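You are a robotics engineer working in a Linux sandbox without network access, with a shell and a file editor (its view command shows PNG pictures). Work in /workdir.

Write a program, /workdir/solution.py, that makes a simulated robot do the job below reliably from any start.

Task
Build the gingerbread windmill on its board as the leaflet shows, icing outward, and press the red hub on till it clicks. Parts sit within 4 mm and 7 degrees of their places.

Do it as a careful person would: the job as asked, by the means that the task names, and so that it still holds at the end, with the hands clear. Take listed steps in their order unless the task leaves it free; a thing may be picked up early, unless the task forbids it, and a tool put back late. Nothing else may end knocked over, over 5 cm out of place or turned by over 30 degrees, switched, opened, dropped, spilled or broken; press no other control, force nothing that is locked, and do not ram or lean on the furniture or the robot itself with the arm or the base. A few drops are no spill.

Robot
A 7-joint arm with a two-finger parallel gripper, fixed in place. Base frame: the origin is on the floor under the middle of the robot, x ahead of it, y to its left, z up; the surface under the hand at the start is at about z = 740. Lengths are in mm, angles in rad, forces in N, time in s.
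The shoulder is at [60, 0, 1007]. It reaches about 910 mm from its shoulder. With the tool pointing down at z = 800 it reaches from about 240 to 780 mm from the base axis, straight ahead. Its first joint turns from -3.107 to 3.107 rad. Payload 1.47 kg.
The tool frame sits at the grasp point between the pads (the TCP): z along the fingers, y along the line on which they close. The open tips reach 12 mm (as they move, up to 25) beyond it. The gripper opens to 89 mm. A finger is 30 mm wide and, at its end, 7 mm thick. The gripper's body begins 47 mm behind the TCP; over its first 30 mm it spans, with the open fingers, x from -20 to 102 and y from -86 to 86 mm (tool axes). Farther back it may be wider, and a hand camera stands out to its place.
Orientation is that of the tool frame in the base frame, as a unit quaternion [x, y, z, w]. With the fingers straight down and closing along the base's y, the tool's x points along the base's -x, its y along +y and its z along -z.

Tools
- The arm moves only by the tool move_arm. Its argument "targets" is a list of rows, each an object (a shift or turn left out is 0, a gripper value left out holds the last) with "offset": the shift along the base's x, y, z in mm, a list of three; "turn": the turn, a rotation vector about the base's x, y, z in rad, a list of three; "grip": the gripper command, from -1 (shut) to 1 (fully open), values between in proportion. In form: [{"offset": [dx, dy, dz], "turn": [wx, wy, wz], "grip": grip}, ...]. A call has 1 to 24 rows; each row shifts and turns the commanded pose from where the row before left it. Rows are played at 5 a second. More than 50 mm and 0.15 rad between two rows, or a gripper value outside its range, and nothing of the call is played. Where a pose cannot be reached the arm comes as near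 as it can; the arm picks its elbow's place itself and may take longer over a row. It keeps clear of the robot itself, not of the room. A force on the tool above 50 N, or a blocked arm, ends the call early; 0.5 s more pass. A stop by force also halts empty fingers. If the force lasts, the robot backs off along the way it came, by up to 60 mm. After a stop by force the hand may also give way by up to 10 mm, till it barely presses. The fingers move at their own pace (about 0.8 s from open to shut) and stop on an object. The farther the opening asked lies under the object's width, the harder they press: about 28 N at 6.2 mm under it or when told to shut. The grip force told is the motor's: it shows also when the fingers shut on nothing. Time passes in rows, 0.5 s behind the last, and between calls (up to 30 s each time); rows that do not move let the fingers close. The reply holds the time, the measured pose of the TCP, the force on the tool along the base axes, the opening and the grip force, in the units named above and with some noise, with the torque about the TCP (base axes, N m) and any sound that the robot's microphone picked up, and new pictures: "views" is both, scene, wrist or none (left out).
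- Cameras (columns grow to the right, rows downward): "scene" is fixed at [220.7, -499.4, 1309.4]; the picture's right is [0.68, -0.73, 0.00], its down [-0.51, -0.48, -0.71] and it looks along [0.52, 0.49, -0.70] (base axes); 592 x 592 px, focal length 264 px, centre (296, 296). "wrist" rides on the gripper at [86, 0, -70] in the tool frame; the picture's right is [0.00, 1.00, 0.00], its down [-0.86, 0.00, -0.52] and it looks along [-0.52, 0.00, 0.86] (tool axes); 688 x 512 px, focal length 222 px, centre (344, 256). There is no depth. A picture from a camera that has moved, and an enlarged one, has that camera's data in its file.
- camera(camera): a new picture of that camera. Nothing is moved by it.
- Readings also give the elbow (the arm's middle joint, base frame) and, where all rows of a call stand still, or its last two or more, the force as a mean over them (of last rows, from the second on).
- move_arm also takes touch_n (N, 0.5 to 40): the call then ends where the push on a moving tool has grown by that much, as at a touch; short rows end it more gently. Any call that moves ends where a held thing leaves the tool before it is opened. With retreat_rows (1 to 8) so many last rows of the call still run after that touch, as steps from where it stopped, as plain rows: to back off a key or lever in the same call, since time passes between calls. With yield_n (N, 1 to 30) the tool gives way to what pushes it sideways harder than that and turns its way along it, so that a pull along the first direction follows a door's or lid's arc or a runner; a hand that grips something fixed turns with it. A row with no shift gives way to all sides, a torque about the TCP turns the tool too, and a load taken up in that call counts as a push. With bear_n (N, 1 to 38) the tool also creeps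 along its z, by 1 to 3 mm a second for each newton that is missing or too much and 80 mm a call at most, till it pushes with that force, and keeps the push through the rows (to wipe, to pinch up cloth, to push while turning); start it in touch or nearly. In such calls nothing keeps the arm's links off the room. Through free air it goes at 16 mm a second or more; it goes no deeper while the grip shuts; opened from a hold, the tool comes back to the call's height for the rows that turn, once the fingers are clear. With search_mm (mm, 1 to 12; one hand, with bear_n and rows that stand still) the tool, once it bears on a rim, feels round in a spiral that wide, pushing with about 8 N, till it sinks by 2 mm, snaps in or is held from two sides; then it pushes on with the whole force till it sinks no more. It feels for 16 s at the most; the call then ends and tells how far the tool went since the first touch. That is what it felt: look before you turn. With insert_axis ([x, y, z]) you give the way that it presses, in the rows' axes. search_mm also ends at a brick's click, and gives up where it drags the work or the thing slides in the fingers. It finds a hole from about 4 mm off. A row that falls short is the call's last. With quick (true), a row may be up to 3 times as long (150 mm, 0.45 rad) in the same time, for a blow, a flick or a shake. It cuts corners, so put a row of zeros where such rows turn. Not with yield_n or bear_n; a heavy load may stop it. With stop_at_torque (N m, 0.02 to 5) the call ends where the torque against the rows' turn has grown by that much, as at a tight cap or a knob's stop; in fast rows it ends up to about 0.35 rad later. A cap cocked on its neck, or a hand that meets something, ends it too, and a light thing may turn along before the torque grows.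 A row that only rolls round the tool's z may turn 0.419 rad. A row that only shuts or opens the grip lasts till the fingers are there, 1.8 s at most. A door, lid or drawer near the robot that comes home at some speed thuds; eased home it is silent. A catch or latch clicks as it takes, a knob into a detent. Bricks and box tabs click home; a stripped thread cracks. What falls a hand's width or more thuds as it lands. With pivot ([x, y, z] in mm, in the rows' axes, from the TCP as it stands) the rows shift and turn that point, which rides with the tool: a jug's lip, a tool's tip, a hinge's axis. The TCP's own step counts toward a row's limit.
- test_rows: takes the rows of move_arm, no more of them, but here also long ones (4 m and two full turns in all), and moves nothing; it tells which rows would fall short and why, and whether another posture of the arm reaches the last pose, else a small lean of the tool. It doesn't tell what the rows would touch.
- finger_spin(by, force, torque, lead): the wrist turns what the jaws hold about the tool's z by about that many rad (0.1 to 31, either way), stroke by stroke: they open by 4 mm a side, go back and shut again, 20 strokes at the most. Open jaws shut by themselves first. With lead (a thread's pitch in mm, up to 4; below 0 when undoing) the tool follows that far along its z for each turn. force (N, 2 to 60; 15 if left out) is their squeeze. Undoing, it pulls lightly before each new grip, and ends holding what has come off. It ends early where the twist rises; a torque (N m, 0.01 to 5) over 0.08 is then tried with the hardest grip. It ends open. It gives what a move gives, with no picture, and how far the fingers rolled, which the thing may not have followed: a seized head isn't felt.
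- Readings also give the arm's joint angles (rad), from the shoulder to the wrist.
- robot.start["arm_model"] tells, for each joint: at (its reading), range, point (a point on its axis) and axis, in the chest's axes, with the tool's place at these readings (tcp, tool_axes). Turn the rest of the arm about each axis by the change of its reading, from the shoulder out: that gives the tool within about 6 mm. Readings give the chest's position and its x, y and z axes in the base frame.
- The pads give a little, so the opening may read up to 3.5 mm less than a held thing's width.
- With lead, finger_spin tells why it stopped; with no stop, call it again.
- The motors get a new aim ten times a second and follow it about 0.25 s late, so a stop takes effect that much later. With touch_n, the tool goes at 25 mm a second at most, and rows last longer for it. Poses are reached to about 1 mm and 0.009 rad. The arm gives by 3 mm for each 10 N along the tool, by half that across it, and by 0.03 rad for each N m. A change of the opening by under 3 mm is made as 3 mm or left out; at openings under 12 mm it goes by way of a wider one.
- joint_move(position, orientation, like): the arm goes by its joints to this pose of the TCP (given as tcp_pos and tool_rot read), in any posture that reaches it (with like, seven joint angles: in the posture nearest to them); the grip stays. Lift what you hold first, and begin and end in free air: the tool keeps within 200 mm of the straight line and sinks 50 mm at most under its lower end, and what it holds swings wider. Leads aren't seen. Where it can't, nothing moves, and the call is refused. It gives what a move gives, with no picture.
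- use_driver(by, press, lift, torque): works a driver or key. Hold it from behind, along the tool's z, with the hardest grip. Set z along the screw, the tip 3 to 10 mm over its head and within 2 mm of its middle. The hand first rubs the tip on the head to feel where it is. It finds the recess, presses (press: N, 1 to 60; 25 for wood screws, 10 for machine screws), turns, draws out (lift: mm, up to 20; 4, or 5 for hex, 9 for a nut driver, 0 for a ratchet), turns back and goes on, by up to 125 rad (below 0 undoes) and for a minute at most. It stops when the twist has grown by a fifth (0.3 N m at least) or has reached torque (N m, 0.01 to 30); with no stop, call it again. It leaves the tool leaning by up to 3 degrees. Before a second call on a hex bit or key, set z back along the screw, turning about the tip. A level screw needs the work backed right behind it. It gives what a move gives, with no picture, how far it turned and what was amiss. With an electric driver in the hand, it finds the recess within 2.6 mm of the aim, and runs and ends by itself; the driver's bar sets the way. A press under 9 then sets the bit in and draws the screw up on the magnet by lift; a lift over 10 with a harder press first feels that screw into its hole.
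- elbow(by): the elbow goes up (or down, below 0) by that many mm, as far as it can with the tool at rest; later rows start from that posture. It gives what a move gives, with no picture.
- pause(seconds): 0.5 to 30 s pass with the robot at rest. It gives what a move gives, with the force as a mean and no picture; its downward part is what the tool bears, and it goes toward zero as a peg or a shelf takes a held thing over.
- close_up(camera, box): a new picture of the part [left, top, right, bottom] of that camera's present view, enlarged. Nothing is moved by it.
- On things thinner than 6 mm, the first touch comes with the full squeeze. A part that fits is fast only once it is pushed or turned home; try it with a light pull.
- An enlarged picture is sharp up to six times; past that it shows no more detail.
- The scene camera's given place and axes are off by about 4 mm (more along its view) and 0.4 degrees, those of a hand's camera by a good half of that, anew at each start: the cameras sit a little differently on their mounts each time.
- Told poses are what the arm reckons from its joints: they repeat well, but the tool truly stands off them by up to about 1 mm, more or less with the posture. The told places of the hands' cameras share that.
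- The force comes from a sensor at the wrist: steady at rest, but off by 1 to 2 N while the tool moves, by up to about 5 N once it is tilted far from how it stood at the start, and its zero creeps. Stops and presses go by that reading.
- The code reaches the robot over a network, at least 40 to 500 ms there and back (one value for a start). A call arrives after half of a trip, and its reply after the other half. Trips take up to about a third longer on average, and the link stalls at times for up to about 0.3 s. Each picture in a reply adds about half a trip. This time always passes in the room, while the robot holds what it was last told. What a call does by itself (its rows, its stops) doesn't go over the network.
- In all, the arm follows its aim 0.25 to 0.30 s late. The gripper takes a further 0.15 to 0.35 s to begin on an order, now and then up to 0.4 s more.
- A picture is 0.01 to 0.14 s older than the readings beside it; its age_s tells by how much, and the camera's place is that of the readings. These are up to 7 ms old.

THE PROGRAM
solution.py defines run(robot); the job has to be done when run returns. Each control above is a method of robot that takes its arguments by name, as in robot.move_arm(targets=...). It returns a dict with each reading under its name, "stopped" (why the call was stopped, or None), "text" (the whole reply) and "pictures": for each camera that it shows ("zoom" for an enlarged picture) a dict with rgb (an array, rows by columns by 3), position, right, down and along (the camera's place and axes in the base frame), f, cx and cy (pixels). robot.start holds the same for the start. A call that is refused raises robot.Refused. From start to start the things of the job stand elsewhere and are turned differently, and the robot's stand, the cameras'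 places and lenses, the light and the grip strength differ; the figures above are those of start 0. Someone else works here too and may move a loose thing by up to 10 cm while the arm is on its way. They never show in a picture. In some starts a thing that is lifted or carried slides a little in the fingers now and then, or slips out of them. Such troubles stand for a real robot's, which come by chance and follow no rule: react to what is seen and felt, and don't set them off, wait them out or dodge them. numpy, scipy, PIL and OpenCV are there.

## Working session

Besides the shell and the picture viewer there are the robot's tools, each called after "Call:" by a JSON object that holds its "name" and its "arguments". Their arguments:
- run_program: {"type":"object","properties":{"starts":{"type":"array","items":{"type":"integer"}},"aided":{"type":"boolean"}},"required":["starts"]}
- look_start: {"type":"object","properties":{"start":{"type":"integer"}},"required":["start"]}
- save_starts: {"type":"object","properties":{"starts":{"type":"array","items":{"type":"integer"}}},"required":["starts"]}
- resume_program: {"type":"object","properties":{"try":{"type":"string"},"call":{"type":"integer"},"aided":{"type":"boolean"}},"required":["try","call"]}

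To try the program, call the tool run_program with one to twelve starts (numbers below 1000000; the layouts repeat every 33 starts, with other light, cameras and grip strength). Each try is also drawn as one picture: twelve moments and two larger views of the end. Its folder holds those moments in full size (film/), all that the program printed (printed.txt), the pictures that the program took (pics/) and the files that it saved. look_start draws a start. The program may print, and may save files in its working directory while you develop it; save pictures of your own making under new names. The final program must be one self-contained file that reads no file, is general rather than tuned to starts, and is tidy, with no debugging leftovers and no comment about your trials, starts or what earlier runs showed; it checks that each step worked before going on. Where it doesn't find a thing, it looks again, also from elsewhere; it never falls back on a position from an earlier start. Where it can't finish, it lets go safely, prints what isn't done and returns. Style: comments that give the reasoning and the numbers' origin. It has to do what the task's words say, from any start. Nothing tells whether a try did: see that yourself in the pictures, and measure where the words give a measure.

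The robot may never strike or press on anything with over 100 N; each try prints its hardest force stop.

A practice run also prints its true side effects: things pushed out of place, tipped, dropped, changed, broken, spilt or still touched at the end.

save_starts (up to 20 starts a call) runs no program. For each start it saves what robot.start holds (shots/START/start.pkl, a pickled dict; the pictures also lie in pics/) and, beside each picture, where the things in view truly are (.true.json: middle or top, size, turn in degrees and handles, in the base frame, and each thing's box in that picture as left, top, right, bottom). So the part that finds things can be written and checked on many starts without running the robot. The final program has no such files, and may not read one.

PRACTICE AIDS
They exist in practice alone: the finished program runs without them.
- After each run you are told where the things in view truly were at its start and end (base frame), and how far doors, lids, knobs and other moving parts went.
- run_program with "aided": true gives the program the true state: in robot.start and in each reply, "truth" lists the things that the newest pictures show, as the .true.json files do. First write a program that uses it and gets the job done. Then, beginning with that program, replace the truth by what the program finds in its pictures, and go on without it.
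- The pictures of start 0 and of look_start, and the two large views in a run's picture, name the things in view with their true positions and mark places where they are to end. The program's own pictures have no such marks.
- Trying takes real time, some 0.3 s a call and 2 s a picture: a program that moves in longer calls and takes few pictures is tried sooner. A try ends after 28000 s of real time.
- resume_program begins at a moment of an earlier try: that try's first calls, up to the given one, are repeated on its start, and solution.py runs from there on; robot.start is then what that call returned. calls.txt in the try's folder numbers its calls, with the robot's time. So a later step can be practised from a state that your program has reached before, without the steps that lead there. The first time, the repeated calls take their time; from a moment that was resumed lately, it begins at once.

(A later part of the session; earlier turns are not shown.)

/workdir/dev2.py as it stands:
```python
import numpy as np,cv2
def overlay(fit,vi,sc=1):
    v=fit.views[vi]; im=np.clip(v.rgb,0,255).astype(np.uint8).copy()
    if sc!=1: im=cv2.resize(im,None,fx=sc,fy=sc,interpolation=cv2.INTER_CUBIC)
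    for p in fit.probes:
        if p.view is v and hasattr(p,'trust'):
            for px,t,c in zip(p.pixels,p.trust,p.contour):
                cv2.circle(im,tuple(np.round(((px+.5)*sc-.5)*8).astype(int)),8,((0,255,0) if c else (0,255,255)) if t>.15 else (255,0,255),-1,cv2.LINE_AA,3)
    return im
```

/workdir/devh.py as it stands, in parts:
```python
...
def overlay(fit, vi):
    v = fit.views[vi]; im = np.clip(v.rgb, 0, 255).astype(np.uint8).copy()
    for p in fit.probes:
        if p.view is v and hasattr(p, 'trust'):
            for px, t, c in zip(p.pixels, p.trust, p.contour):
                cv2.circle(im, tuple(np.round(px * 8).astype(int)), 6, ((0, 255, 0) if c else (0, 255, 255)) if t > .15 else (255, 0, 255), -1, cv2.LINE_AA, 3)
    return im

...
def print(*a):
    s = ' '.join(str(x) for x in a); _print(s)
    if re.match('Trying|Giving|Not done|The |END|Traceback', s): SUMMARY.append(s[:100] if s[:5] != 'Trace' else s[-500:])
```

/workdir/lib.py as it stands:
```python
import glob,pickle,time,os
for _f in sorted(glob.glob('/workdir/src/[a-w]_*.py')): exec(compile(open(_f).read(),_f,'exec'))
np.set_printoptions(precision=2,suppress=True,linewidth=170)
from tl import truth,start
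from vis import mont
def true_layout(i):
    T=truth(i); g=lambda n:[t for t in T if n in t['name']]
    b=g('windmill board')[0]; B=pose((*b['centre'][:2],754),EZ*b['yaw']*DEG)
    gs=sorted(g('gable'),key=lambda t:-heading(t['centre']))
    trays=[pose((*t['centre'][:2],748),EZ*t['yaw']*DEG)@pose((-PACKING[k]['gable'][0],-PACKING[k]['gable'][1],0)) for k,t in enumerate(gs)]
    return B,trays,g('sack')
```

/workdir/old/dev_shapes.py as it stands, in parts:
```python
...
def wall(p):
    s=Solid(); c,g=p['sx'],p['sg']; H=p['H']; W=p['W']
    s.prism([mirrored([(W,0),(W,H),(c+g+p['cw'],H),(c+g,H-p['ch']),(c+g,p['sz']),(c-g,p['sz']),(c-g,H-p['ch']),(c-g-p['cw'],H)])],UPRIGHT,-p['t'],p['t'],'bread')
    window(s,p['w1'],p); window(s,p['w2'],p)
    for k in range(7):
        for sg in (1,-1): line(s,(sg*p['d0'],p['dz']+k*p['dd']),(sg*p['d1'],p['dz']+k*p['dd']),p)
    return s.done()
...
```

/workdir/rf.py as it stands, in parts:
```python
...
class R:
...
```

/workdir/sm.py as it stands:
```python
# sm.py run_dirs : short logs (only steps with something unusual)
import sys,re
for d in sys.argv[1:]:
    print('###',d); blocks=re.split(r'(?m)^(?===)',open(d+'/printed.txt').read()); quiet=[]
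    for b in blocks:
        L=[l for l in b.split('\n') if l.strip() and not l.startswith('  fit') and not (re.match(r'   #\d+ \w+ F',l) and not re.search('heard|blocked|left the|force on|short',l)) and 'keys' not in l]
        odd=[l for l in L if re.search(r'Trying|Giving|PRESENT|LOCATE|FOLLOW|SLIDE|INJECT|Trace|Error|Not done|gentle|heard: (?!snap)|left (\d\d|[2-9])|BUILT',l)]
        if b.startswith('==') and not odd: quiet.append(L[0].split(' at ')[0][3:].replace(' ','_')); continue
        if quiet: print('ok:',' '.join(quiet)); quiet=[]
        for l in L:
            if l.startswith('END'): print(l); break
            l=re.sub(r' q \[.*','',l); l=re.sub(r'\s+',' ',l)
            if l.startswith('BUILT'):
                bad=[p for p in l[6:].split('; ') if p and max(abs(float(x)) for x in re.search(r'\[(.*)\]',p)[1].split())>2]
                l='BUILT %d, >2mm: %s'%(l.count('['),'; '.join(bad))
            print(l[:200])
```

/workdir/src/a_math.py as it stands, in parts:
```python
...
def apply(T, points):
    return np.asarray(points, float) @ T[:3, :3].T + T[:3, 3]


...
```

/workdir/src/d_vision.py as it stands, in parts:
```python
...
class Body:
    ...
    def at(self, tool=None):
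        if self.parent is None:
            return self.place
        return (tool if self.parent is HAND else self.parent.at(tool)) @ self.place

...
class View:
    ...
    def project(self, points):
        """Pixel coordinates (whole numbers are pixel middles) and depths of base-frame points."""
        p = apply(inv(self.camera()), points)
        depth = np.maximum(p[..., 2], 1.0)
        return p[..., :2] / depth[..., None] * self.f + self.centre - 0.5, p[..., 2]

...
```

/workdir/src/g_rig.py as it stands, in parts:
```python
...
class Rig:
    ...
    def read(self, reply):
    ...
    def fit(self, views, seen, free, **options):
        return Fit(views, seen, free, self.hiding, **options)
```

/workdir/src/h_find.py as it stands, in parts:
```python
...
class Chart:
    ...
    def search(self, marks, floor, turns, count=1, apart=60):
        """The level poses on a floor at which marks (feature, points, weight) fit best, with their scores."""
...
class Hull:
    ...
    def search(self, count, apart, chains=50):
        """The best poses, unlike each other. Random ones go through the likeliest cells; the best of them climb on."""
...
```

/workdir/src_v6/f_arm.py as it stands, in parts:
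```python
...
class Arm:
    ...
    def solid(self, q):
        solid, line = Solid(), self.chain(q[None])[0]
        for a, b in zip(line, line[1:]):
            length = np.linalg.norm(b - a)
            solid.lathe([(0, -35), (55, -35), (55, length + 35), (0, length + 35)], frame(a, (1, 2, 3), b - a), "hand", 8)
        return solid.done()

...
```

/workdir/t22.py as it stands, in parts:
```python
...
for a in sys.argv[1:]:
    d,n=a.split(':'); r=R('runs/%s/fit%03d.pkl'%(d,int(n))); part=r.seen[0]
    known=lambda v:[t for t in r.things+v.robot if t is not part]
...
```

```bash
cd /workdir && for s in 52 56 59 61; do python3 sm.py runs/043_start$s | grep -E -A7 "###|slipped out|not as it" | grep -v "^--" | cut -c1-150 | grep -E "###|slipped|LOCATE|found|take|put|not as"; done; grep -n "right fork at call 457" -A140 runs/043_start54/printed.txt | cut -c1-150 | grep -v "sup fork 0.[0-4]" | head -70; python3 - <<'E'
from PIL import Image
import numpy as np,glob,re
L=open('/workdir/runs/043_start57/printed.txt').read()
n=int(re.search(r'LOCATE wall.*\n  fit(\d+)',L)[1]); print(n)
E
ls runs/043_start57/
```

```text
### runs/043_start52
 take hub w16 g 0.00 at [ 0. -8. 26.5] depth 10 cost 0.39 tilt 0
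 put rest cost 0.00 tilt 0
Trying again: the fork slipped out of the fingers
 LOCATE fork near [ 528. -289. 934.] #421
 found at [ 529. -278. 790.] y [-1. 0.04 -0. ] z [-0. 0. 1.] board
 take fork w7 g 0.20 at [ 0. 0. 65.] depth 32 cost 0.00 tilt 0
 put left fork cost 0.00 tilt 0
### runs/043_start56
 take roof w7 g 0.06 at [ 0. 0. 73.] depth 26 cost 0.00 tilt 0
 put left roof cost 0.41 tilt 30
Trying again: the roof slipped out of the fingers
 LOCATE roof near [ 554. -475. 861.] #351
 found at [ 549. -492. 784.] y [ 0.96 -0.29 0. ] z [-0. -0. 1.] tray
 take fork w7 g 0.20 at [ 0. 0. 65.] depth 32 cost 0.00 tilt 0
 put left fork cost 0.00 tilt 0
### runs/043_start59
 take wall w7 g 0.00 at [ 0. 0. 93.] depth 32 cost 0.00 tilt 0
 put right wall cost 0.00 tilt 0
Trying again: the fork slipped out of the fingers
 LOCATE fork near [ 568. -119. 1053.] #411
 found at [602. -24. 790.] y [-0.99 -0.12 0. ] z [0. 0. 1.] board
 take fence w7 g 0.19 at [20. 0. 41.95] depth 26 cost 0.02 tilt 0
 put right fence cost 0.00 tilt 0
Trying again: the sack slipped out of the fingers
 LOCATE sack near [362. 16. 761.] #676
 found at [363. 16. 758.] y [-0.07 1. 0.01] z [-0. -0.01 1. ] None
 take sack w28 g 0.80 at [15.79 0. 31.96] depth 29 cost 0.11 tilt 10
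 put left sack cost 0.29 tilt 10
### runs/043_start61
 take roof w7 g 0.06 at [ 1.81 0. 70.52] depth 33 cost 0.01 tilt 15
 put left roof cost 0.36 tilt 37
 LOCATE roof near [ 500. -117. 882.] #333
Trying again: the sack is not as it was seen
 LOCATE sack near [427. 254. 767.] #645
 found at [454. 195. 767.] y [-0.06 1. -0.01] z [0. 0.01 1. ] tray
 take sack w28 g 0.46 at [ 2. 0. 34.72] depth 30 cost 0.03 tilt 20
 put left sack cost 0.40 tilt 20
414:== right fork at call 457 t 810
415- take fork w7 g 0.20 at [ 0.  0. 65.] depth 32 cost 0.00 tilt 0 q [-0.66  0.37 -0.    2.02 -0.    0.74 -2.08]
416-  fit352 #463 tray[-0.8 1.0 0.7 -0.1 -0.0 -0.4] | sup tray 0.50/2086 c0.96 fork 0.86/214 c0.89 0.3s
417- put right fork cost 0.00 tilt 0 q [-0.29  0.13 -0.    2.36 -0.    0.65  1.37]
418-  fit353 #472 board[-0.6 0.4 -0.1 -0.0 -0.0 -0.0] | sup board 0.76/2042 c0.97 gable 0.66/32 c0.58 0.3s
419-  fit354 #472 hold[-0.7 -0.5 0.5 0.1 -0.2 0.2] | sup fork 0.57/578 c0.71 board 0.78/2799 c0.99 0.9s
420-  fit355 #472 hold[-0.7 -0.5 0.6 0.1 -0.1 0.3] | sup fork 0.57/578 c0.71 0.3s
421-  fit356 #472 hold[0.1 -0.1 0.1 -0.1 0.1 0.0] | sup fork 0.57/576 c0.70 0.3s
422-  fit357 #472 hold[-0.6 -0.6 -7.4 0.1 -0.1 0.3] | sup fork 0.57/579 c0.71 0.3s
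423-  fit358 #472 hold[0.0 -0.1 0.1 -0.1 0.1 0.0] | sup fork 0.57/576 c0.70 0.3s
428-  fit363 #476 hold[0.3 -0.0 0.1 -0.1 0.2 -0.1] | sup fork 0.50/236 c0.71 board 0.94/2991 c0.99 1.0s
429-  fit364 #476 hold[0.3 -0.0 0.2 -0.1 0.6 -0.1] | sup fork 0.52/235 c0.71 0.3s
430-  fit365 #476 hold[-0.0 0.0 -0.0 -0.1 -0.0 -0.1] | sup fork 0.52/235 c0.70 0.3s
432-  fit367 #476 hold[-1.7 0.3 2.1 0.2 1.1 -0.1] | sup fork 0.53/163 c0.77 0.3s
434-  fit369 #476 hold[-2.1 0.0 1.0 -0.0 -5.0 0.1] | sup fork 0.57/164 c0.80 0.3s
435-  fit370 #476 hold[-2.3 0.3 -3.6 -0.0 0.1 0.1] | sup fork 0.51/140 c0.75 0.3s
436-  fit371 #476 hold[-1.4 0.0 -4.0 0.0 -3.8 0.1] | sup fork 0.63/141 c0.81 0.3s
437-Trying again: the fork may have slid in the fingers
438- PRESENT
460-  fit393 #487 board[-0.5 0.5 -0.1 -0.0 -0.0 -0.2] | sup board 0.76/2046 c0.98 gable 0.76/26 c0.53 0.3s
485-  fit418 #491 hold[-4.9 0.1 2.1 -0.0 1.4 0.2] | sup fork 0.51/257 c0.81 0.3s
486-  fit419 #491 hold[-0.1 -0.0 0.1 0.1 0.1 0.1] | sup fork 0.51/255 c0.81 0.3s
487-  fit420 #491 hold[-2.8 0.2 -2.2 0.0 -3.6 -0.0] | sup fork 0.53/249 c0.79 0.3s
488-  fit421 #491 hold[-0.1 0.0 -0.6 0.1 0.3 -0.0] | sup fork 0.52/251 c0.81 0.3s
490-  fit423 #491 hold[-0.8 0.0 -1.1 0.1 -2.8 -0.0] | sup fork 0.52/217 c0.82 0.3s
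503-Trying again: the fork may have slid in the fingers
504- PRESENT
526-  fit457 #502 board[-0.8 -0.0 -0.1 0.0 -0.0 -0.0] | sup board 0.74/2109 c0.98 gable 0.71/36 c0.57 0.4s
17
calls.txt
film
film.png
fit001.jpg
fit001.pkl
fit002.jpg
fit002.pkl
fit003.jpg
fit003.pkl
fit004.jpg
fit004.pkl
fit006.jpg
fit006.pkl
fit007.jpg
fit007.pkl
fit008.jpg
fit008.pkl
fit009.jpg
fit009.pkl
fit010.jpg
fit010.pkl
fit011.jpg
fit011.pkl
fit012.jpg
fit012.pkl
fit013.jpg
fit013.pkl
fit014.jpg
fit014.pkl
fit015.jpg
fit015.pkl
fit016.jpg
fit016.pkl
fit017.jpg
fit017.pkl
fit030.jpg
fit030.pkl
fit031.jpg
fit031.pkl
fit032.jpg
fit032.pkl
fit033.jpg
fit033.pkl
fit034.jpg
fit034.pkl
fit035.jpg
fit035.pkl
fit036.jpg
fit036.pkl
fit037.jpg
fit037.pkl
fit038.jpg
fit038.pkl
fit039.jpg
fit039.pkl
fit040.jpg
fit040.pkl
fit041.jpg
fit041.pkl
fit042.jpg
fit042.pkl
fit043.jpg
fit043.pkl
fit044.jpg
fit044.pkl
fit045.jpg
fit045.pkl
fit046.jpg
fit046.pkl
fit047.jpg
fit047.pkl
pics
printed.txt
solution.py
state_100.pkl
state_38.pkl
state_63.pkl
```

```bash
cd /workdir && grep -n "right fork at call 457" -A260 runs/043_start54/printed.txt | cut -c1-170 | grep -E "board [01]|Trying|PRESENT|left|F \[" ; python3 - <<'E'
from PIL import Image
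import numpy as np
ims=[np.array(Image.open('/workdir/runs/043_start54/fit%03d.jpg'%n)) for n in (354,363)]
w=max(i.shape[1] for i in ims)
Image.fromarray(np.vstack([np.pad(i,((0,0),(0,w-i.shape[1]),(0,0))) for i in ims])).save('/workdir/m2.png')
E
```

```text
418-  fit353 #472 board[-0.6 0.4 -0.1 -0.0 -0.0 -0.0] | sup board 0.76/2042 c0.97 gable 0.66/32 c0.58 0.3s
419-  fit354 #472 hold[-0.7 -0.5 0.5 0.1 -0.2 0.2] | sup fork 0.57/578 c0.71 board 0.78/2799 c0.99 0.9s
428-  fit363 #476 hold[0.3 -0.0 0.1 -0.1 0.2 -0.1] | sup fork 0.50/236 c0.71 board 0.94/2991 c0.99 1.0s
437-Trying again: the fork may have slid in the fingers
438- PRESENT
439-  fit372 #481 board[1.2 -0.2 -0.2 -0.0 0.0 -0.0]; scene[1.6 -0.5 0.2 0.0 -0.0 -0.0]; hold[-0.3 0.1 0.1 -0.1 -0.0 -0.1] | sup fork 0.25/777 c0.55 board 0.78/2351 c0.99
460-  fit393 #487 board[-0.5 0.5 -0.1 -0.0 -0.0 -0.2] | sup board 0.76/2046 c0.98 gable 0.76/26 c0.53 0.3s
461-  fit394 #487 scene[-1.1 -0.1 0.3 -0.0 0.0 0.0]; hold[-0.1 0.2 0.2 -0.2 0.1 -0.0] | sup fork 0.34/672 c0.53 board 0.80/2797 c0.99 1.0s
482-  fit415 #491 hold[-0.2 0.1 0.3 -0.0 -0.1 0.2] | sup fork 0.43/301 c0.78 board 0.96/3021 c0.99 1.0s
503-Trying again: the fork may have slid in the fingers
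504- PRESENT
505-  fit436 #496 hold[0.1 -0.0 -0.0 0.0 0.1 -0.1] | sup fork 0.18/892 c0.47 board 0.84/2532 c0.99 1.2s
526-  fit457 #502 board[-0.8 -0.0 -0.1 0.0 -0.0 -0.0] | sup board 0.74/2109 c0.98 gable 0.71/36 c0.57 0.4s
527-  fit458 #502 hold[0.4 -0.1 -0.6 -0.1 -0.0 0.1] | sup fork 0.28/731 c0.42 board 0.77/2857 c0.99 1.0s
548-  fit479 #506 hold[-0.0 -0.1 -0.1 0.0 0.0 0.1] | sup fork 0.41/385 c0.73 board 0.96/3031 c0.99 1.0s
569-Trying again: the fork may have slid in the fingers
570- PRESENT
571-  fit500 #511 hold[-0.1 -0.1 0.1 -0.0 -0.0 -0.0] | sup fork 0.13/953 c0.39 board 0.85/2414 c0.99 1.1s
592-  fit521 #517 board[0.8 -0.0 0.0 0.0 0.0 0.3] | sup board 0.82/1470 c0.97 gable 0.46/22 c0.34 0.4s
593-  fit522 #517 scene[1.9 -0.7 0.3 0.0 -0.1 0.1]; hold[0.0 -0.1 -0.2 -0.1 0.0 -0.1] | sup fork 0.19/765 c0.21 board 0.84/2225 c0.99 0.9s
614-  fit543 #521 hold[0.1 -0.1 -0.0 -0.0 0.0 -0.1] | sup fork 0.25/387 c0.68 board 0.93/2038 c0.99 0.8s
635-   left -0.2 open 5.1
636-  fit564 #530 fork[-0.6 -1.0 -0.0 -0.3 -0.5 0.4] | sup fork 0.42/307 c0.65 board 0.94/2095 c0.99 0.9s
639-Trying again: the fork is not seen where it was set down
657-Not done: right fork not in its place, left point not in its place, right point not in its place, left fence not in its place, right fence not in its place, left sack
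658-BUILT left wall [ 0.3 0.9 -0.1] 0; right wall [-0.5 0.1 0.4] 0; back gable [0.3 1.7 0.2] 1; front gable [-0.3 -2.9 0.6] 2; axle [-0. -0.2 0.1] 1; sail [-0.5 -0.3 -1.2
660-Trying again: the wall may have slid in the fingers
661-Trying again: the wall may have slid in the fingers
662-Trying again: the gable may have slid in the fingers
663-Trying again: the roof may have slid in the fingers
664-Trying again: the fork may have slid in the fingers
665-Trying again: the fork may have slid in the fingers
666-Trying again: the fork may have slid in the fingers
667-Trying again: the fork is not seen where it was set down
669-Not done: right fork not in its place, left point not in its place, right point not in its place, le
```

View /workdir/m2.png

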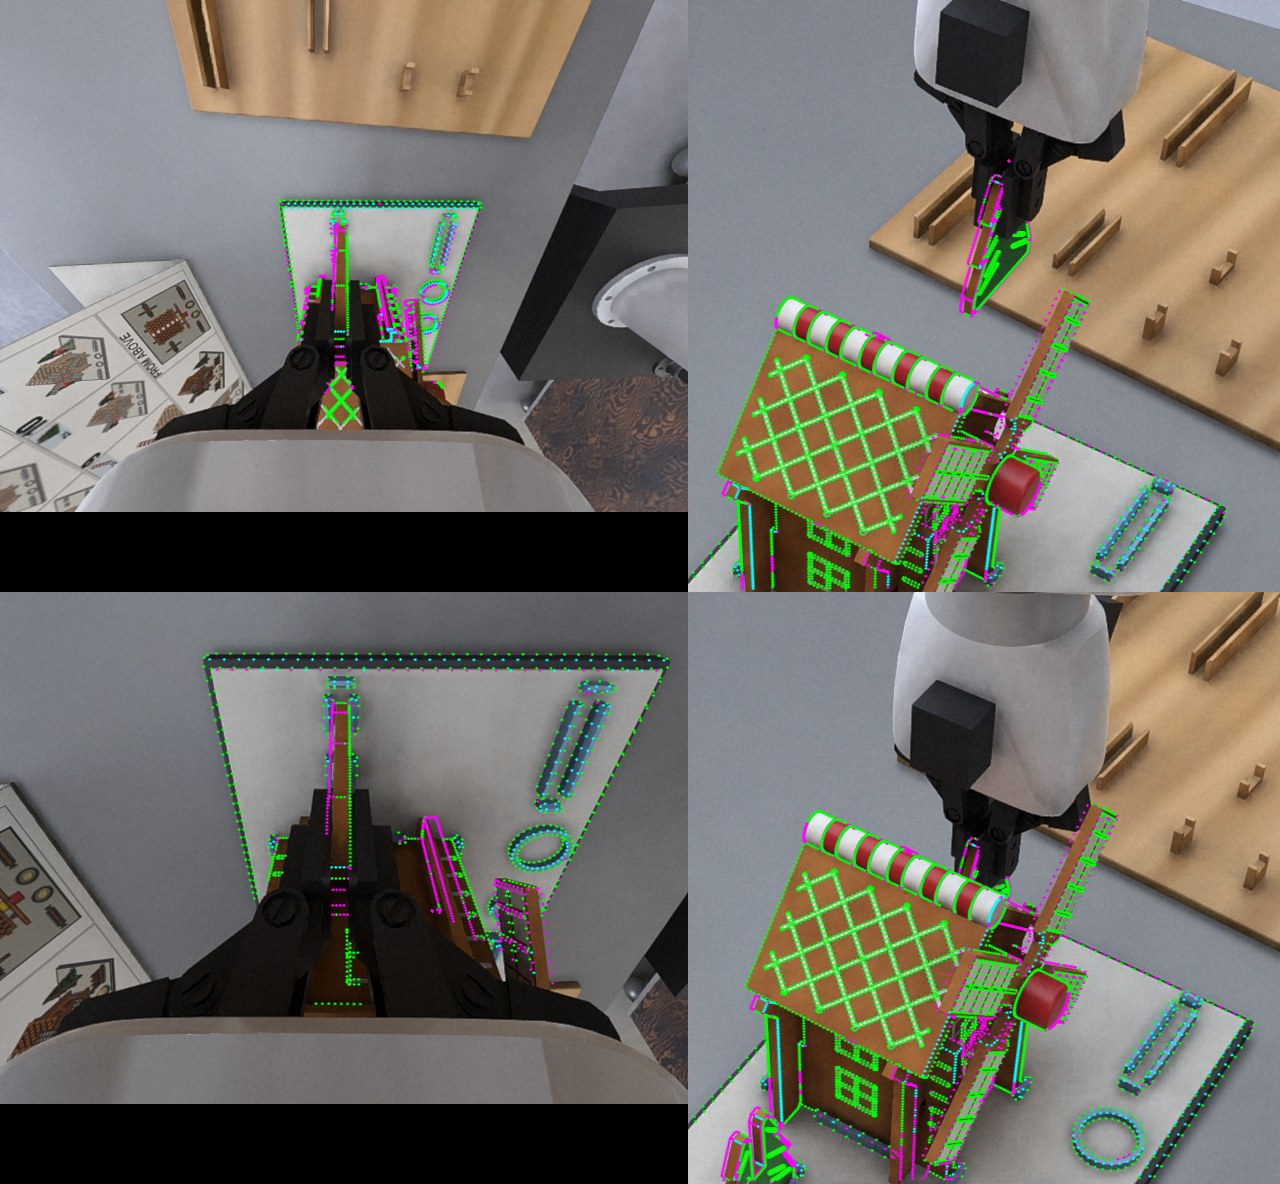

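```bash
cd /workdir && cat > t31.py <<'E'
# t31.py run:fit ... : zoomed raw + overlay round the first seen body
from rf import *
from PIL import Image
import sys
rows=[]
for a in sys.argv[1:]:
    d,n=a.split(':'); r=R('runs/%s/fit%03d.pkl'%(d,int(n))); print(a,r.fit()[:200]); part=r.seen[0]; ims=[]
    for k,v in enumerate(r.views[-3:] if len(r.views)>2 else r.views):
        k=r.views.index(v)
        px=v.project(apply(part.at(v.tool),part.solid.corners))[0]; c=px.mean(0); sc=max(1,int(300/max(np.ptp(px,axis=0).max(),40)+.5))
        x,y=np.clip((c*sc).astype(int),0,v.size*sc)
        raw=cv2.resize(np.clip(v.rgb,0,255).astype(np.uint8),None,fx=sc,fy=sc,interpolation=cv2.INTER_CUBIC)
        for im in (raw,overlay(r.f,k,sc)) if len(r.views)<3 else (overlay(r.f,k,sc),): ims.append(np.pad(im,((300,300),(300,300),(0,0)))[y+110:y+490,x+110:x+490])
    rows.append(np.hstack(ims))
w=max(r.shape[1] for r in rows)
Image.fromarray(np.vstack([np.pad(r,((0,0),(0,w-r.shape[1]),(0,0))) for r in rows])).save('m2.png')
E
python3 t31.py 043_start54:354 043_start54:372 043_start54:436 043_start54:500
```

```text
043_start54:354 board[-0.66  0.05 -0.23 -0.01 -0.    0.04]; scene[-0.59  0.23 -0.29 -0.03  0.02  0.01]; gable[-0.02 -0.12  0.02  0.1  -0.01  0.03]; sail[ 0.36  0.04 -0.18  0.09 -0.13 -0.13]; wall[ 0.04  0.05 -0.01 -0
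043_start54:372 board[ 1.21 -0.17 -0.23 -0.02  0.01 -0.02]; scene[ 1.62 -0.5   0.21  0.01 -0.05 -0.02]; gable[ 0.02  0.09  0.    0.04 -0.07  0.18]; sail[ 0.36 -0.05 -0.11  0.24  0.12  0.17]; wall[ 0.09  0.11  0.13 -0
043_start54:436 board[ 0.9  -0.57  0.01 -0.13  0.02  0.05]; scene[-0.34 -0.83 -0.17 -0.03  0.08 -0.06]; gable[-0.11 -0.34 -0.    0.21  0.04  0.28]; sail[-0.17  0.23 -0.07  0.1   0.14  0.15]; wall[-0.03 -0.02  0.04 -0
043_start54:500 board[ 0.17 -0.47  0.2  -0.06  0.03 -0.05]; scene[-0.42 -0.36 -0.46 -0.02  0.05 -0.  ]; gable[-0.15 -0.29 -0.05  0.16 -0.02  0.3 ]; sail[-0.2  -0.04  0.17 -0.01 -0.03  0.04]; wall[ 0.02 -0.15 -0.04 -0
```

View /workdir/m2.png

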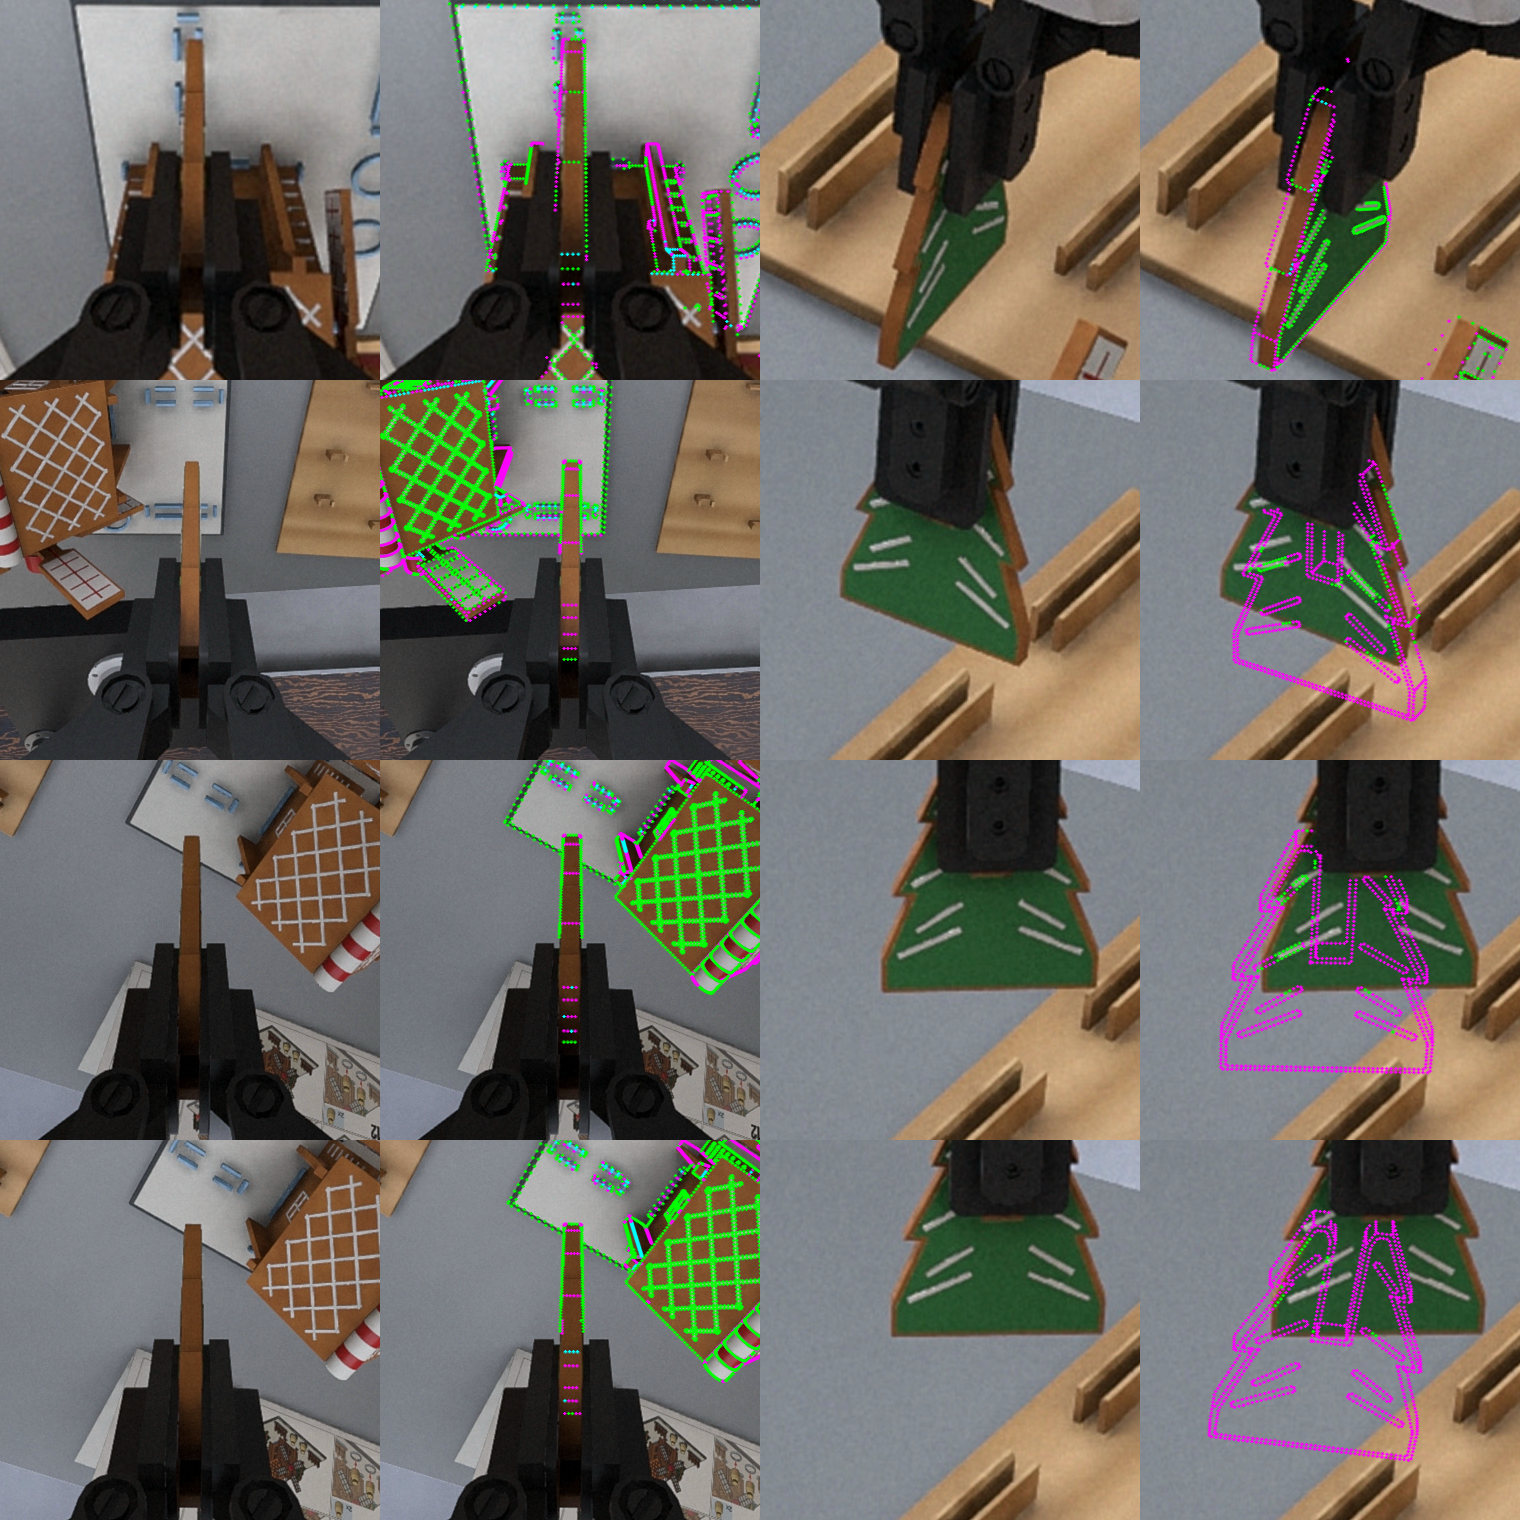

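```bash
cd /workdir && sed -n 462,472p runs/043_start54/calls.txt | cut -c1-250; for d in runs/042_* runs/043_*; do echo $d $(grep -E "^ take|left .* open" $d/printed.txt | awk '/take/{k=$2} /left/{if($4<9)printf "%s:%s ",substr(k,1,2),$4}'); done; grep -n "open" runs/043_start54/printed.txt | grep "#" | sed -n 1,200p | awk '{print $2,$(NF-5),$(NF-6)}' | head -0
```

```text
462 820.0 s pause
463 820.2 s close_up
464 821.8 s move_arm
465 825.1 s move_arm
466 826.5 s move_arm
467 828.8 s move_arm
468 830.2 s move_arm
469 834.9 s joint_move
470 836.0 s pause
471 836.2 s camera
472 836.5 s close_up
runs/042_start47 wa:6.5 wa:6.8 ga:6.5 ga:6.8 sa:6.5 ro:6.5
runs/042_start48 wa:6.7 wa:6.7 ga:6.7 ga:6.7 sa:6.7 ro:6.7 ro:6.7 fo:6.7 fo:6.7 po:6.7 po:6.3 fe:6.3 fe:6.7
runs/042_start49 wa:5.9 wa:6.8 ga:5.9 ga:5.9 sa:6.5 ro:6.5 ro:6.5 fo:5.6 fo:5.6 po:6.5 po:6.5 fe:5.9 fe:5.6
runs/042_start51 wa:5.6 wa:5.6 ga:6.5 ga:5.9 sa:5.9 ro:5.6 ro:5.6 fo:6.5 fo:5.9 po:5.9 po:6.5 fe:5.9 fe:6.5 fe:5.9
runs/043_start52 wa:5.9 wa:5.6 ga:5.9 ga:5.9 sa:5.9 ro:6.5 ro:5.9 fo:5.6 fo:5.6 po:5.9 po:5.9 po:5.9 fe:5.6 fe:6.5
runs/043_start54 wa:6.1 wa:6.1 ga:5.1 ga:5.5 sa:5.1 ro:6.1 ro:5.5 fo:5.5 fo:5.1
runs/043_start56 wa:6.2 wa:5.9 ga:6.2 ga:6.2 sa:6.6 ro:6.6 ro:6.2 fo:6.2 fo:6.2 po:5.9 po:6.2 fe:6.2 fe:6.2
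runs/043_start57 wa:6.0
runs/043_start59 wa:6.8 wa:6.5 ga:6.8 ga:6.8 sa:6.5 ro:6.8 ro:6.5 fo:6.5 fo:6.5 po:6.8 po:6.5 fe:6.5 fe:6.5
runs/043_start61 wa:6.1 wa:6.5 ga:6.5 ga:5.8 sa:6.1 ro:6.1 ro:6.1 ro:6.5 fo:6.5 fo:5.8 po:6.1 po:6.5 fe:6.5 fe:6.1
```

```bash
cd /workdir && cat src/b_solid.py src/e_kit.py; grep -n "def clearance" -A12 src/*.py | head -30
```

```text
# -------------------------------------------------------------------- solids

UPRIGHT = frame((0, 0, 0), EX, -EY)     # draws in x and z, with depth toward -y
FLAT = np.eye(4)                        # draws in x and y, with depth upward


class Solid:
    """Faces (to tell what hides what) and edges (to be found in pictures)."""

    def __init__(self):
        self.faces = []     # (loops, normal, stuff)
        self.edges = []     # (from, to, normal, other normal, stuff, sharp, decor)

    def prism(self, loops, place, low, high, stuff, decor=False):
        """An outline with holes, drawn out along z of `place`. Of decor only the contour counts."""
        up = place[:3, 2]
        bottoms, tops = [], []
        for k, loop in enumerate(loops):
            loop = np.array(loop, float)
            after = np.roll(loop, -1, 0)
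            if (np.sum(loop[:, 0] * after[:, 1] - loop[:, 1] * after[:, 0]) > 0) != (k == 0):
                loop = loop[::-1]
            a, b = (apply(place, np.c_[loop, np.full(len(loop), z)]) for z in (low, high))
            bottoms.append(a)
            tops.append(b)
            out = unit(np.cross(np.roll(a, -1, 0) - a, up))
            for i in range(len(loop)):
                j = (i + 1) % len(loop)
                sharp = not decor and out[i] @ out[j] < 0.95
                self.edges += [(a[i], a[j], out[i], -up, stuff, not decor, decor),
                               (b[i], b[j], out[i], up, stuff, not decor, decor),
                               (a[j], b[j], out[i], out[j], stuff, sharp, decor)]
                if not decor:
                    self.faces.append(([np.array([a[i], a[j], b[j], b[i]])], out[i], stuff))
        if "piping" not in stuff:
            self.faces += [(bottoms, -up, stuff), (tops, up, stuff)]
        return self

    def box(self, x, y, z, stuff, place=FLAT):
        return self.prism([[(x[0], y[0]), (x[1], y[0]), (x[1], y[1]), (x[0], y[1])]], place, *z, stuff)

    def lathe(self, profile, place, stuff, sides=28):
        """A turned body; the profile lists (radius, z) with the stuff to its left."""
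        angles = np.arange(sides + 1) * 2 * np.pi / sides
        ring = np.c_[np.cos(angles), np.sin(angles), 0 * angles]
        mid = unit(ring[1:] + ring[:-1])
        points = [apply(place, ring * r + EZ * z) for r, z in profile]
        normals = [unit(mid * (z1 - z0) - EZ * (r1 - r0)) @ place[:3, :3].T
                   for (r0, z0), (r1, z1) in zip(profile, profile[1:])]
        for k, n in enumerate(normals):
            a, b = points[k], points[k + 1]
            if profile[k][1] == profile[k + 1][1]:
                self.faces.append(([a, b], n[0], stuff))
            for i in range(sides):
                if profile[k][1] != profile[k + 1][1]:
                    self.faces.append(([np.array([a[i], a[i + 1], b[i + 1], b[i]])], n[i], stuff))
                    self.edges.append((a[i], b[i], n[i], n[i - 1], stuff, False, False))
                if profile[k][0] > 0:
                    before = normals[k - 1][i]
                    self.edges.append((a[i], a[i + 1], n[i], before, stuff, n[i] @ before < 0.5, False))
        return self

    def done(self):
        a, b, n, m, stuff, sharp, decor = zip(*self.edges)
        self.a, self.b, self.n, self.m = (np.array(v) for v in (a, b, n, m))
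        self.stuff = np.array([STUFFS.index(s) for s in stuff])
        self.sharp, self.decor = np.array(sharp), np.array(decor)
        self.normals = np.array([normal for _, normal, _ in self.faces])
        self.anchors = np.array([loops[0][0] for loops, _, _ in self.faces])
        self.low, self.high = self.a.min(0), self.a.max(0)
        self.middle = (self.low + self.high) / 2
        self.corners = np.array(list(itertools.product(*zip(self.low, self.high))))
        return self

    def cloud(self):
        """Points all over the surface: 2 mm apart on edges, 6 mm (or a 30th of the size) on faces."""
        count = np.ceil(np.linalg.norm(self.b - self.a, axis=1) / 2).astype(int)
        points = [np.linspace(a, b, n + 1) for a, b, n in zip(self.a[self.sharp], self.b[self.sharp], count[self.sharp])]
        for loops, normal, _ in self.faces:
            T = frame(loops[0][0], np.cross(normal, (0.1, 0.2, 1)), normal)
            flat = [apply(inv(T), loop)[:, :2].astype(np.float32) for loop in loops]
            step = max(6, np.ptp(flat[0], axis=0).max() / 30)
            grid = itertools.product(*(np.arange(a, b, step) for a, b in zip(flat[0].min(0), flat[0].max(0))))
            inside = [(x, y, 0) for x, y in grid if sum(cv2.pointPolygonTest(f, (x, y), False) > 0 for f in flat) == 1]
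            points += [loops[0], apply(T, np.reshape(inside, (-1, 3)))]
        points = np.vstack(points)
        return points[np.unique(np.round(points / 1.5), axis=0, return_index=True)[1]]


# ------------------------------------------------------------------- the kit
# Sizes were measured on the kit's parts, to about 0.2 mm. A biscuit has its x along its
# width and its z upward from its foot, and its iced face looks toward -y.

HALF = 3.5          # half a biscuit's thickness
SLOT = 4.25         # half a slot's width; its mouth is 2 mm wider a side over the last 4 mm
RIDGE = 118.4       # height of the gables' axle holes
COLLAR, STUB, PIN = 20.75, 29.6, 40.8       # where these end, from the collar's rear face


def mirrored(half):
    return list(half) + [(-x, z) for x, z in reversed(half) if x]


def square(half, z=0):
    return mirrored([(half, z - half), (half, z + half)])


def biscuit(*loops):
    return Solid().prism(loops, UPRIGHT, -HALF, HALF, "bread")


def coat(solid, loop, stuff, height=0.3, sides=(1, -1)):
    for side in sides:
        solid.prism([loop], UPRIGHT, *sorted((side * HALF, side * (HALF + height))), stuff, decor=True)


def pipe(solid, points, sides=(1,), stuff="white piping", width=1.5, overrun=0.7):
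    """Piped icing along a line of points, 0.9 mm high."""
    points = np.array(points, float)
        along = unit(b - a)
        a, b, across = a - along * overrun, b + along * overrun, along[::-1] * (-1, 1) * width / 2
        coat(solid, [a - across, b - across, b + across, a + across], stuff, 0.9, sides)


def window(solid, z):
    for k in (-11, 0, 11):
        pipe(solid, [(k, z - 11), (k, z + 11)])
        pipe(solid, [(-11, z + k), (11, z + k)])


def slot(x, mouth, root):
    """Outline of a slot, from its mouth at the greater x to its mouth at the lesser x."""
    throat = mouth + 4 * np.sign(root - mouth)
    side = [(SLOT + 2, mouth), (SLOT, throat), (SLOT, root)]
    return [(x + dx, z) for dx, z in mirrored(side)]


def make_wall():
    solid = biscuit(mirrored([(55, 0), (55, 100)] + slot(36, 100, 49)))
    window(solid, 35)
    window(solid, 72)
    for z, side in itertools.product(range(16, 90, 12), (1, -1)):
        pipe(solid, [(44 * side, z), (52 * side, z)])
    return solid


def make_gable():
    side = [(55, 0), (55, 86), (66.4, 99.5), (61.7, 104.2), (56.2, 98.2), (4.5, 150)]
    solid = biscuit(mirrored(slot(34, 0, 50.5)[::-1] + side), square(6, RIDGE))
    window(solid, 76)
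    pipe(solid, [(14, 4)] + [level(a)[:2] * 14 + (0, 34) for a in np.linspace(0, np.pi, 9)] + [(-14, 4)])
    for x in (5, -5):
        pipe(solid, [(x, 4), (x, 43)])
    return solid


def make_roof():
    solid = biscuit(mirrored([(50, 0), (50, 74)]))
    for x, side in itertools.product(range(-60, 61, 20), (1, -1)):
        pipe(solid, [(side * (x + z), 37 + z) for z in (max(-31, -44 - x), min(31, 44 - x))], overrun=0)
    return solid


def make_tree(forked):
    side = [(30, 0), (30, 10), (22, 30), (27, 30), (16, 52), (20, 52)]
    half = side + [(11, 72)] + slot(0, 72, 37.4)[:3] if forked else slot(0, 0, 38.5)[2::-1] + side + [(0, 92)]
    outline = np.array(mirrored(half), float)
    solid = biscuit(outline)
    inward = unit(np.roll(outline, -1, 0) - outline)[:, ::-1] * (-1, 1)
    before = np.roll(inward, 1, 0)
    coat(solid, outline + 1.4 * (inward + before) / (1 + np.sum(inward * before, 1))[:, None], "green")
    for (z, x, low), sign in itertools.product(((20, 25, 12), (28, 20, 20), (42, 21, 34), (63, 15, 55)), (1, -1)):
        pipe(solid, [(8 * sign, z), (x * sign, low)], (1, -1), width=1.3, overrun=0)
    return solid


def make_fence():
    solid = biscuit(mirrored([(33, 0), (33, 36), (27, 43), (21, 36), (21, 26), (15, 26), (15, 36), (9, 43),
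                              (3, 36), (3, 26)]))
    for line in [[(x, 11), (x, 36)] for x in (-27, -9, 9, 27)] + [[(-30, 20.3), (30, 20.3)]]:
        pipe(solid, line, (1, -1), overrun=0)
    return solid


def make_sail():
    """The sail cross has its origin in its hole, and stands as an X."""
    turns = [pose(turn=EZ * a)[:2, :2].T for a in np.pi / 4 + np.arange(4) * np.pi / 2]
    arm = np.array(mirrored([(7, 11.4), (7, 24), (14, 28), (14, 90)]))
    solid = biscuit(np.vstack([arm @ turn for turn in turns]), square(6))
    for turn in turns:
        coat(solid, np.array(mirrored([(12, 31), (12, 88)])) @ turn, "icing")
        for line in [[(0, 16), (0, 87)]] + [[(-11, r), (11, r)] for r in (40, 53, 66, 79)]:
            pipe(solid, np.array(line) @ turn, (1, -1), "red piping", width=1.3, overrun=0)
    return solid


def make_axle():
    """The axle has its origin on the collar's rear face; its tail runs along +y."""
    solid, root = Solid(), np.sqrt(2)
    for profile in ([(0, -86), (2.8, -86), (5, -82.3), (5, 0)], [(5, COLLAR), (5, STUB - 2), (3.9, STUB), (0, STUB)]):
        solid.lathe([(r * root, z) for r, z in profile], UPRIGHT @ pose(turn=EZ * np.pi / 4), "black", 4)
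    solid.lathe([(0, 0), (12, 0), (12, COLLAR), (0, COLLAR)], UPRIGHT, "yellow")
    return solid.lathe([(3.9, STUB), (3.9, PIN - 1), (2.9, PIN), (0, PIN)], UPRIGHT, "black", 16)


def make_hub():
    """The hub has its origin in the mouth of its hole, which opens toward +y."""
    return Solid().lathe([(0, 10), (4.6, 10), (4.6, 0), (12, 0), (12, 14.8), (10.8, 16), (0, 16)], UPRIGHT, "red")


def make_stick():
    solid = Solid()
    ends = [-50] + [18 * k + side for k in range(-2, 3) for side in (-4, 4)] + [50]
    for k, (a, b) in enumerate(zip(ends, ends[1:])):
        solid.lathe([(0, a), (8, a), (8, b), (0, b)], UPRIGHT, "red" if k % 2 else "icing", 20)
    return solid


def make_sack():
    profile = [(0, 0), (12.7, 0), (14.1, 3.2), (14.1, 20), (10.9, 27), (7.4, 30.3), (6.9, 33), (9.6, 38), (0, 38)]
    return Solid().lathe(profile, FLAT, "sack", 20).lathe([(0, 30.3), (7.6, 30.3), (7.6, 33.2), (0, 33.2)], FLAT, "red", 20)


def make_board():
    """The board has its origin in the middle of its top; the sacks' rings lie toward -y, its front."""
    solid = Solid().box((-150, 150), (-110, 110), (-13, -3.2), "black").box((-146, 146), (-106, 106), (-3.2, 0), "icing")

    def rails(x, y, angle, half_length, apart):
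        for way in (angle, angle + np.pi):
            section = [(apart, 0), (apart + 4, 0), (apart + 4, 7), (apart + 1.75, 7), (apart, 4.4)]
            solid.prism([section], frame((x, y, 0), level(way + np.pi / 2), level(way)), -half_length, half_length, "rail")

    for side in (1, -1):
        for x, y, angle, pieces, half_length, stops in ((34, 30, np.pi / 2, [0], 24, 55.8),
                                                       (108, 45, 0, [-17, 17], 9, 30.8), (103, -75, 0, [0], 28, 33.8)):
            rails(side * x, y, angle + np.pi / 2, 6, stops)
            for along in pieces:
                rails(side * x + along, y, angle, half_length, 4.15)
        solid.lathe([(15.4, 0), (18.6, 0), (18.6, 4.75), (15.4, 4.75), (15.4, 0)], pose((side * 30, -82, 0)), "rail")
    return solid


SOLIDS = {name: solid.done() for name, solid in dict(
    wall=make_wall(), gable=make_gable(), roof=make_roof(), fork=make_tree(True), point=make_tree(False),
    fence=make_fence(), sail=make_sail(), axle=make_axle(), hub=make_hub(), stick=make_stick(), sack=make_sack(),
    board=make_board()).items()}

AXES = dict(hub=1, stick=1, sack=2)     # the round parts, and which of their own axes they are round about

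# How the kit is packed: what each of its two trays holds, and where from the middle of the tray's top.
PACKING = (
    dict(gable=(-87.5, 127), sail=(78, 127), wall=(-74.5, 42), roof=(75.5, 42), fork=(-99.5, -43), point=(0.5, -43),
         fence=(100.5, -43)),
    dict(gable=(79.5, 127), wall=(-75.5, 127), roof=(79.5, 42), fork=(-70.5, 42), point=(99.5, -43), fence=(89.5, -123),
         hub=(17.5, -114.5), stick=(-42, -72), axle=(-112, -95.5)))
# Height and pitch of a part's origin in its rack; the axle's heavy collar tips it.
RESTING = dict(sail=(73.5, 0), hub=(16.3, 0), stick=(12.2, 0), axle=(15, 8.8 * DEG))
# Biscuits stand in grooves (half length, height), round parts lie in two cradles (their y, half gap, height).
GROOVES = dict(wall=(52, 17), gable=(52, 17), roof=(47, 17), sail=(70, 17), fork=(27, 12), point=(27, 12), fence=(30, 12))
CRADLES = dict(hub=((-12.9, -2.9), 12.5, 16), stick=((-35, 35), 8.4, 12), axle=((15, 60), 5.5, 17))


def make_tray(packing):
    solid = Solid().box((-145, 145), (-156, 156), (-8, 0), "wood")
    for kind, (x, y) in packing.items():
        if kind in GROOVES:
            half, height = GROOVES[kind]
            for rail in ((-9, -SLOT), (SLOT, 9)):
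                solid.box((-half, half), rail, (0, height), "wood", pose((x, y, 0)))
        else:
            places, inner, height = CRADLES[kind]
            for along in places:
                outline = mirrored([(inner + 2.8, 0), (inner + 2.8, height), (inner, height), (inner, 4)])
                solid.prism([outline], pose((x, y + along, 0)) @ UPRIGHT, -3, 3, "wood")
    return solid.done()


TRAYS = [make_tray(packing) for packing in PACKING]
# The leaflet has its origin under the middle of its lower edge, and leans back toward +y.
LEAFLET = Solid().box((-207, 207), (0, 2), (0, 293), "paper", pose(turn=-28.5 * DEG * EX)).done()
src/f_arm.py:51:def clearance(solid, place, points):
src/f_arm.py-52-    """The same for the box round a solid."""
src/f_arm.py-53-    return box_distance((place @ pose(solid.middle))[None], (solid.high - solid.low)[None] / 2, points)
src/f_arm.py-54-
src/f_arm.py-55-
src/f_arm.py-56-class Arm:
src/f_arm.py-57-    """The arm's kinematics, for many postures at once."""
src/f_arm.py-58-
src/f_arm.py-59-    MARGIN = 0.12       # rad that are kept from the joints' limits
src/f_arm.py-60-    STRETCH = 0.50      # the least bend of the elbow joint; the arm is fully stretched at about 0.39
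src/f_arm.py-61-    LEAN_BACK = -0.60   # the upper arm leans back no farther: no camera shows what stands behind the robot
src/f_arm.py-62-
src/f_arm.py-63-    def __init__(self, start):
```

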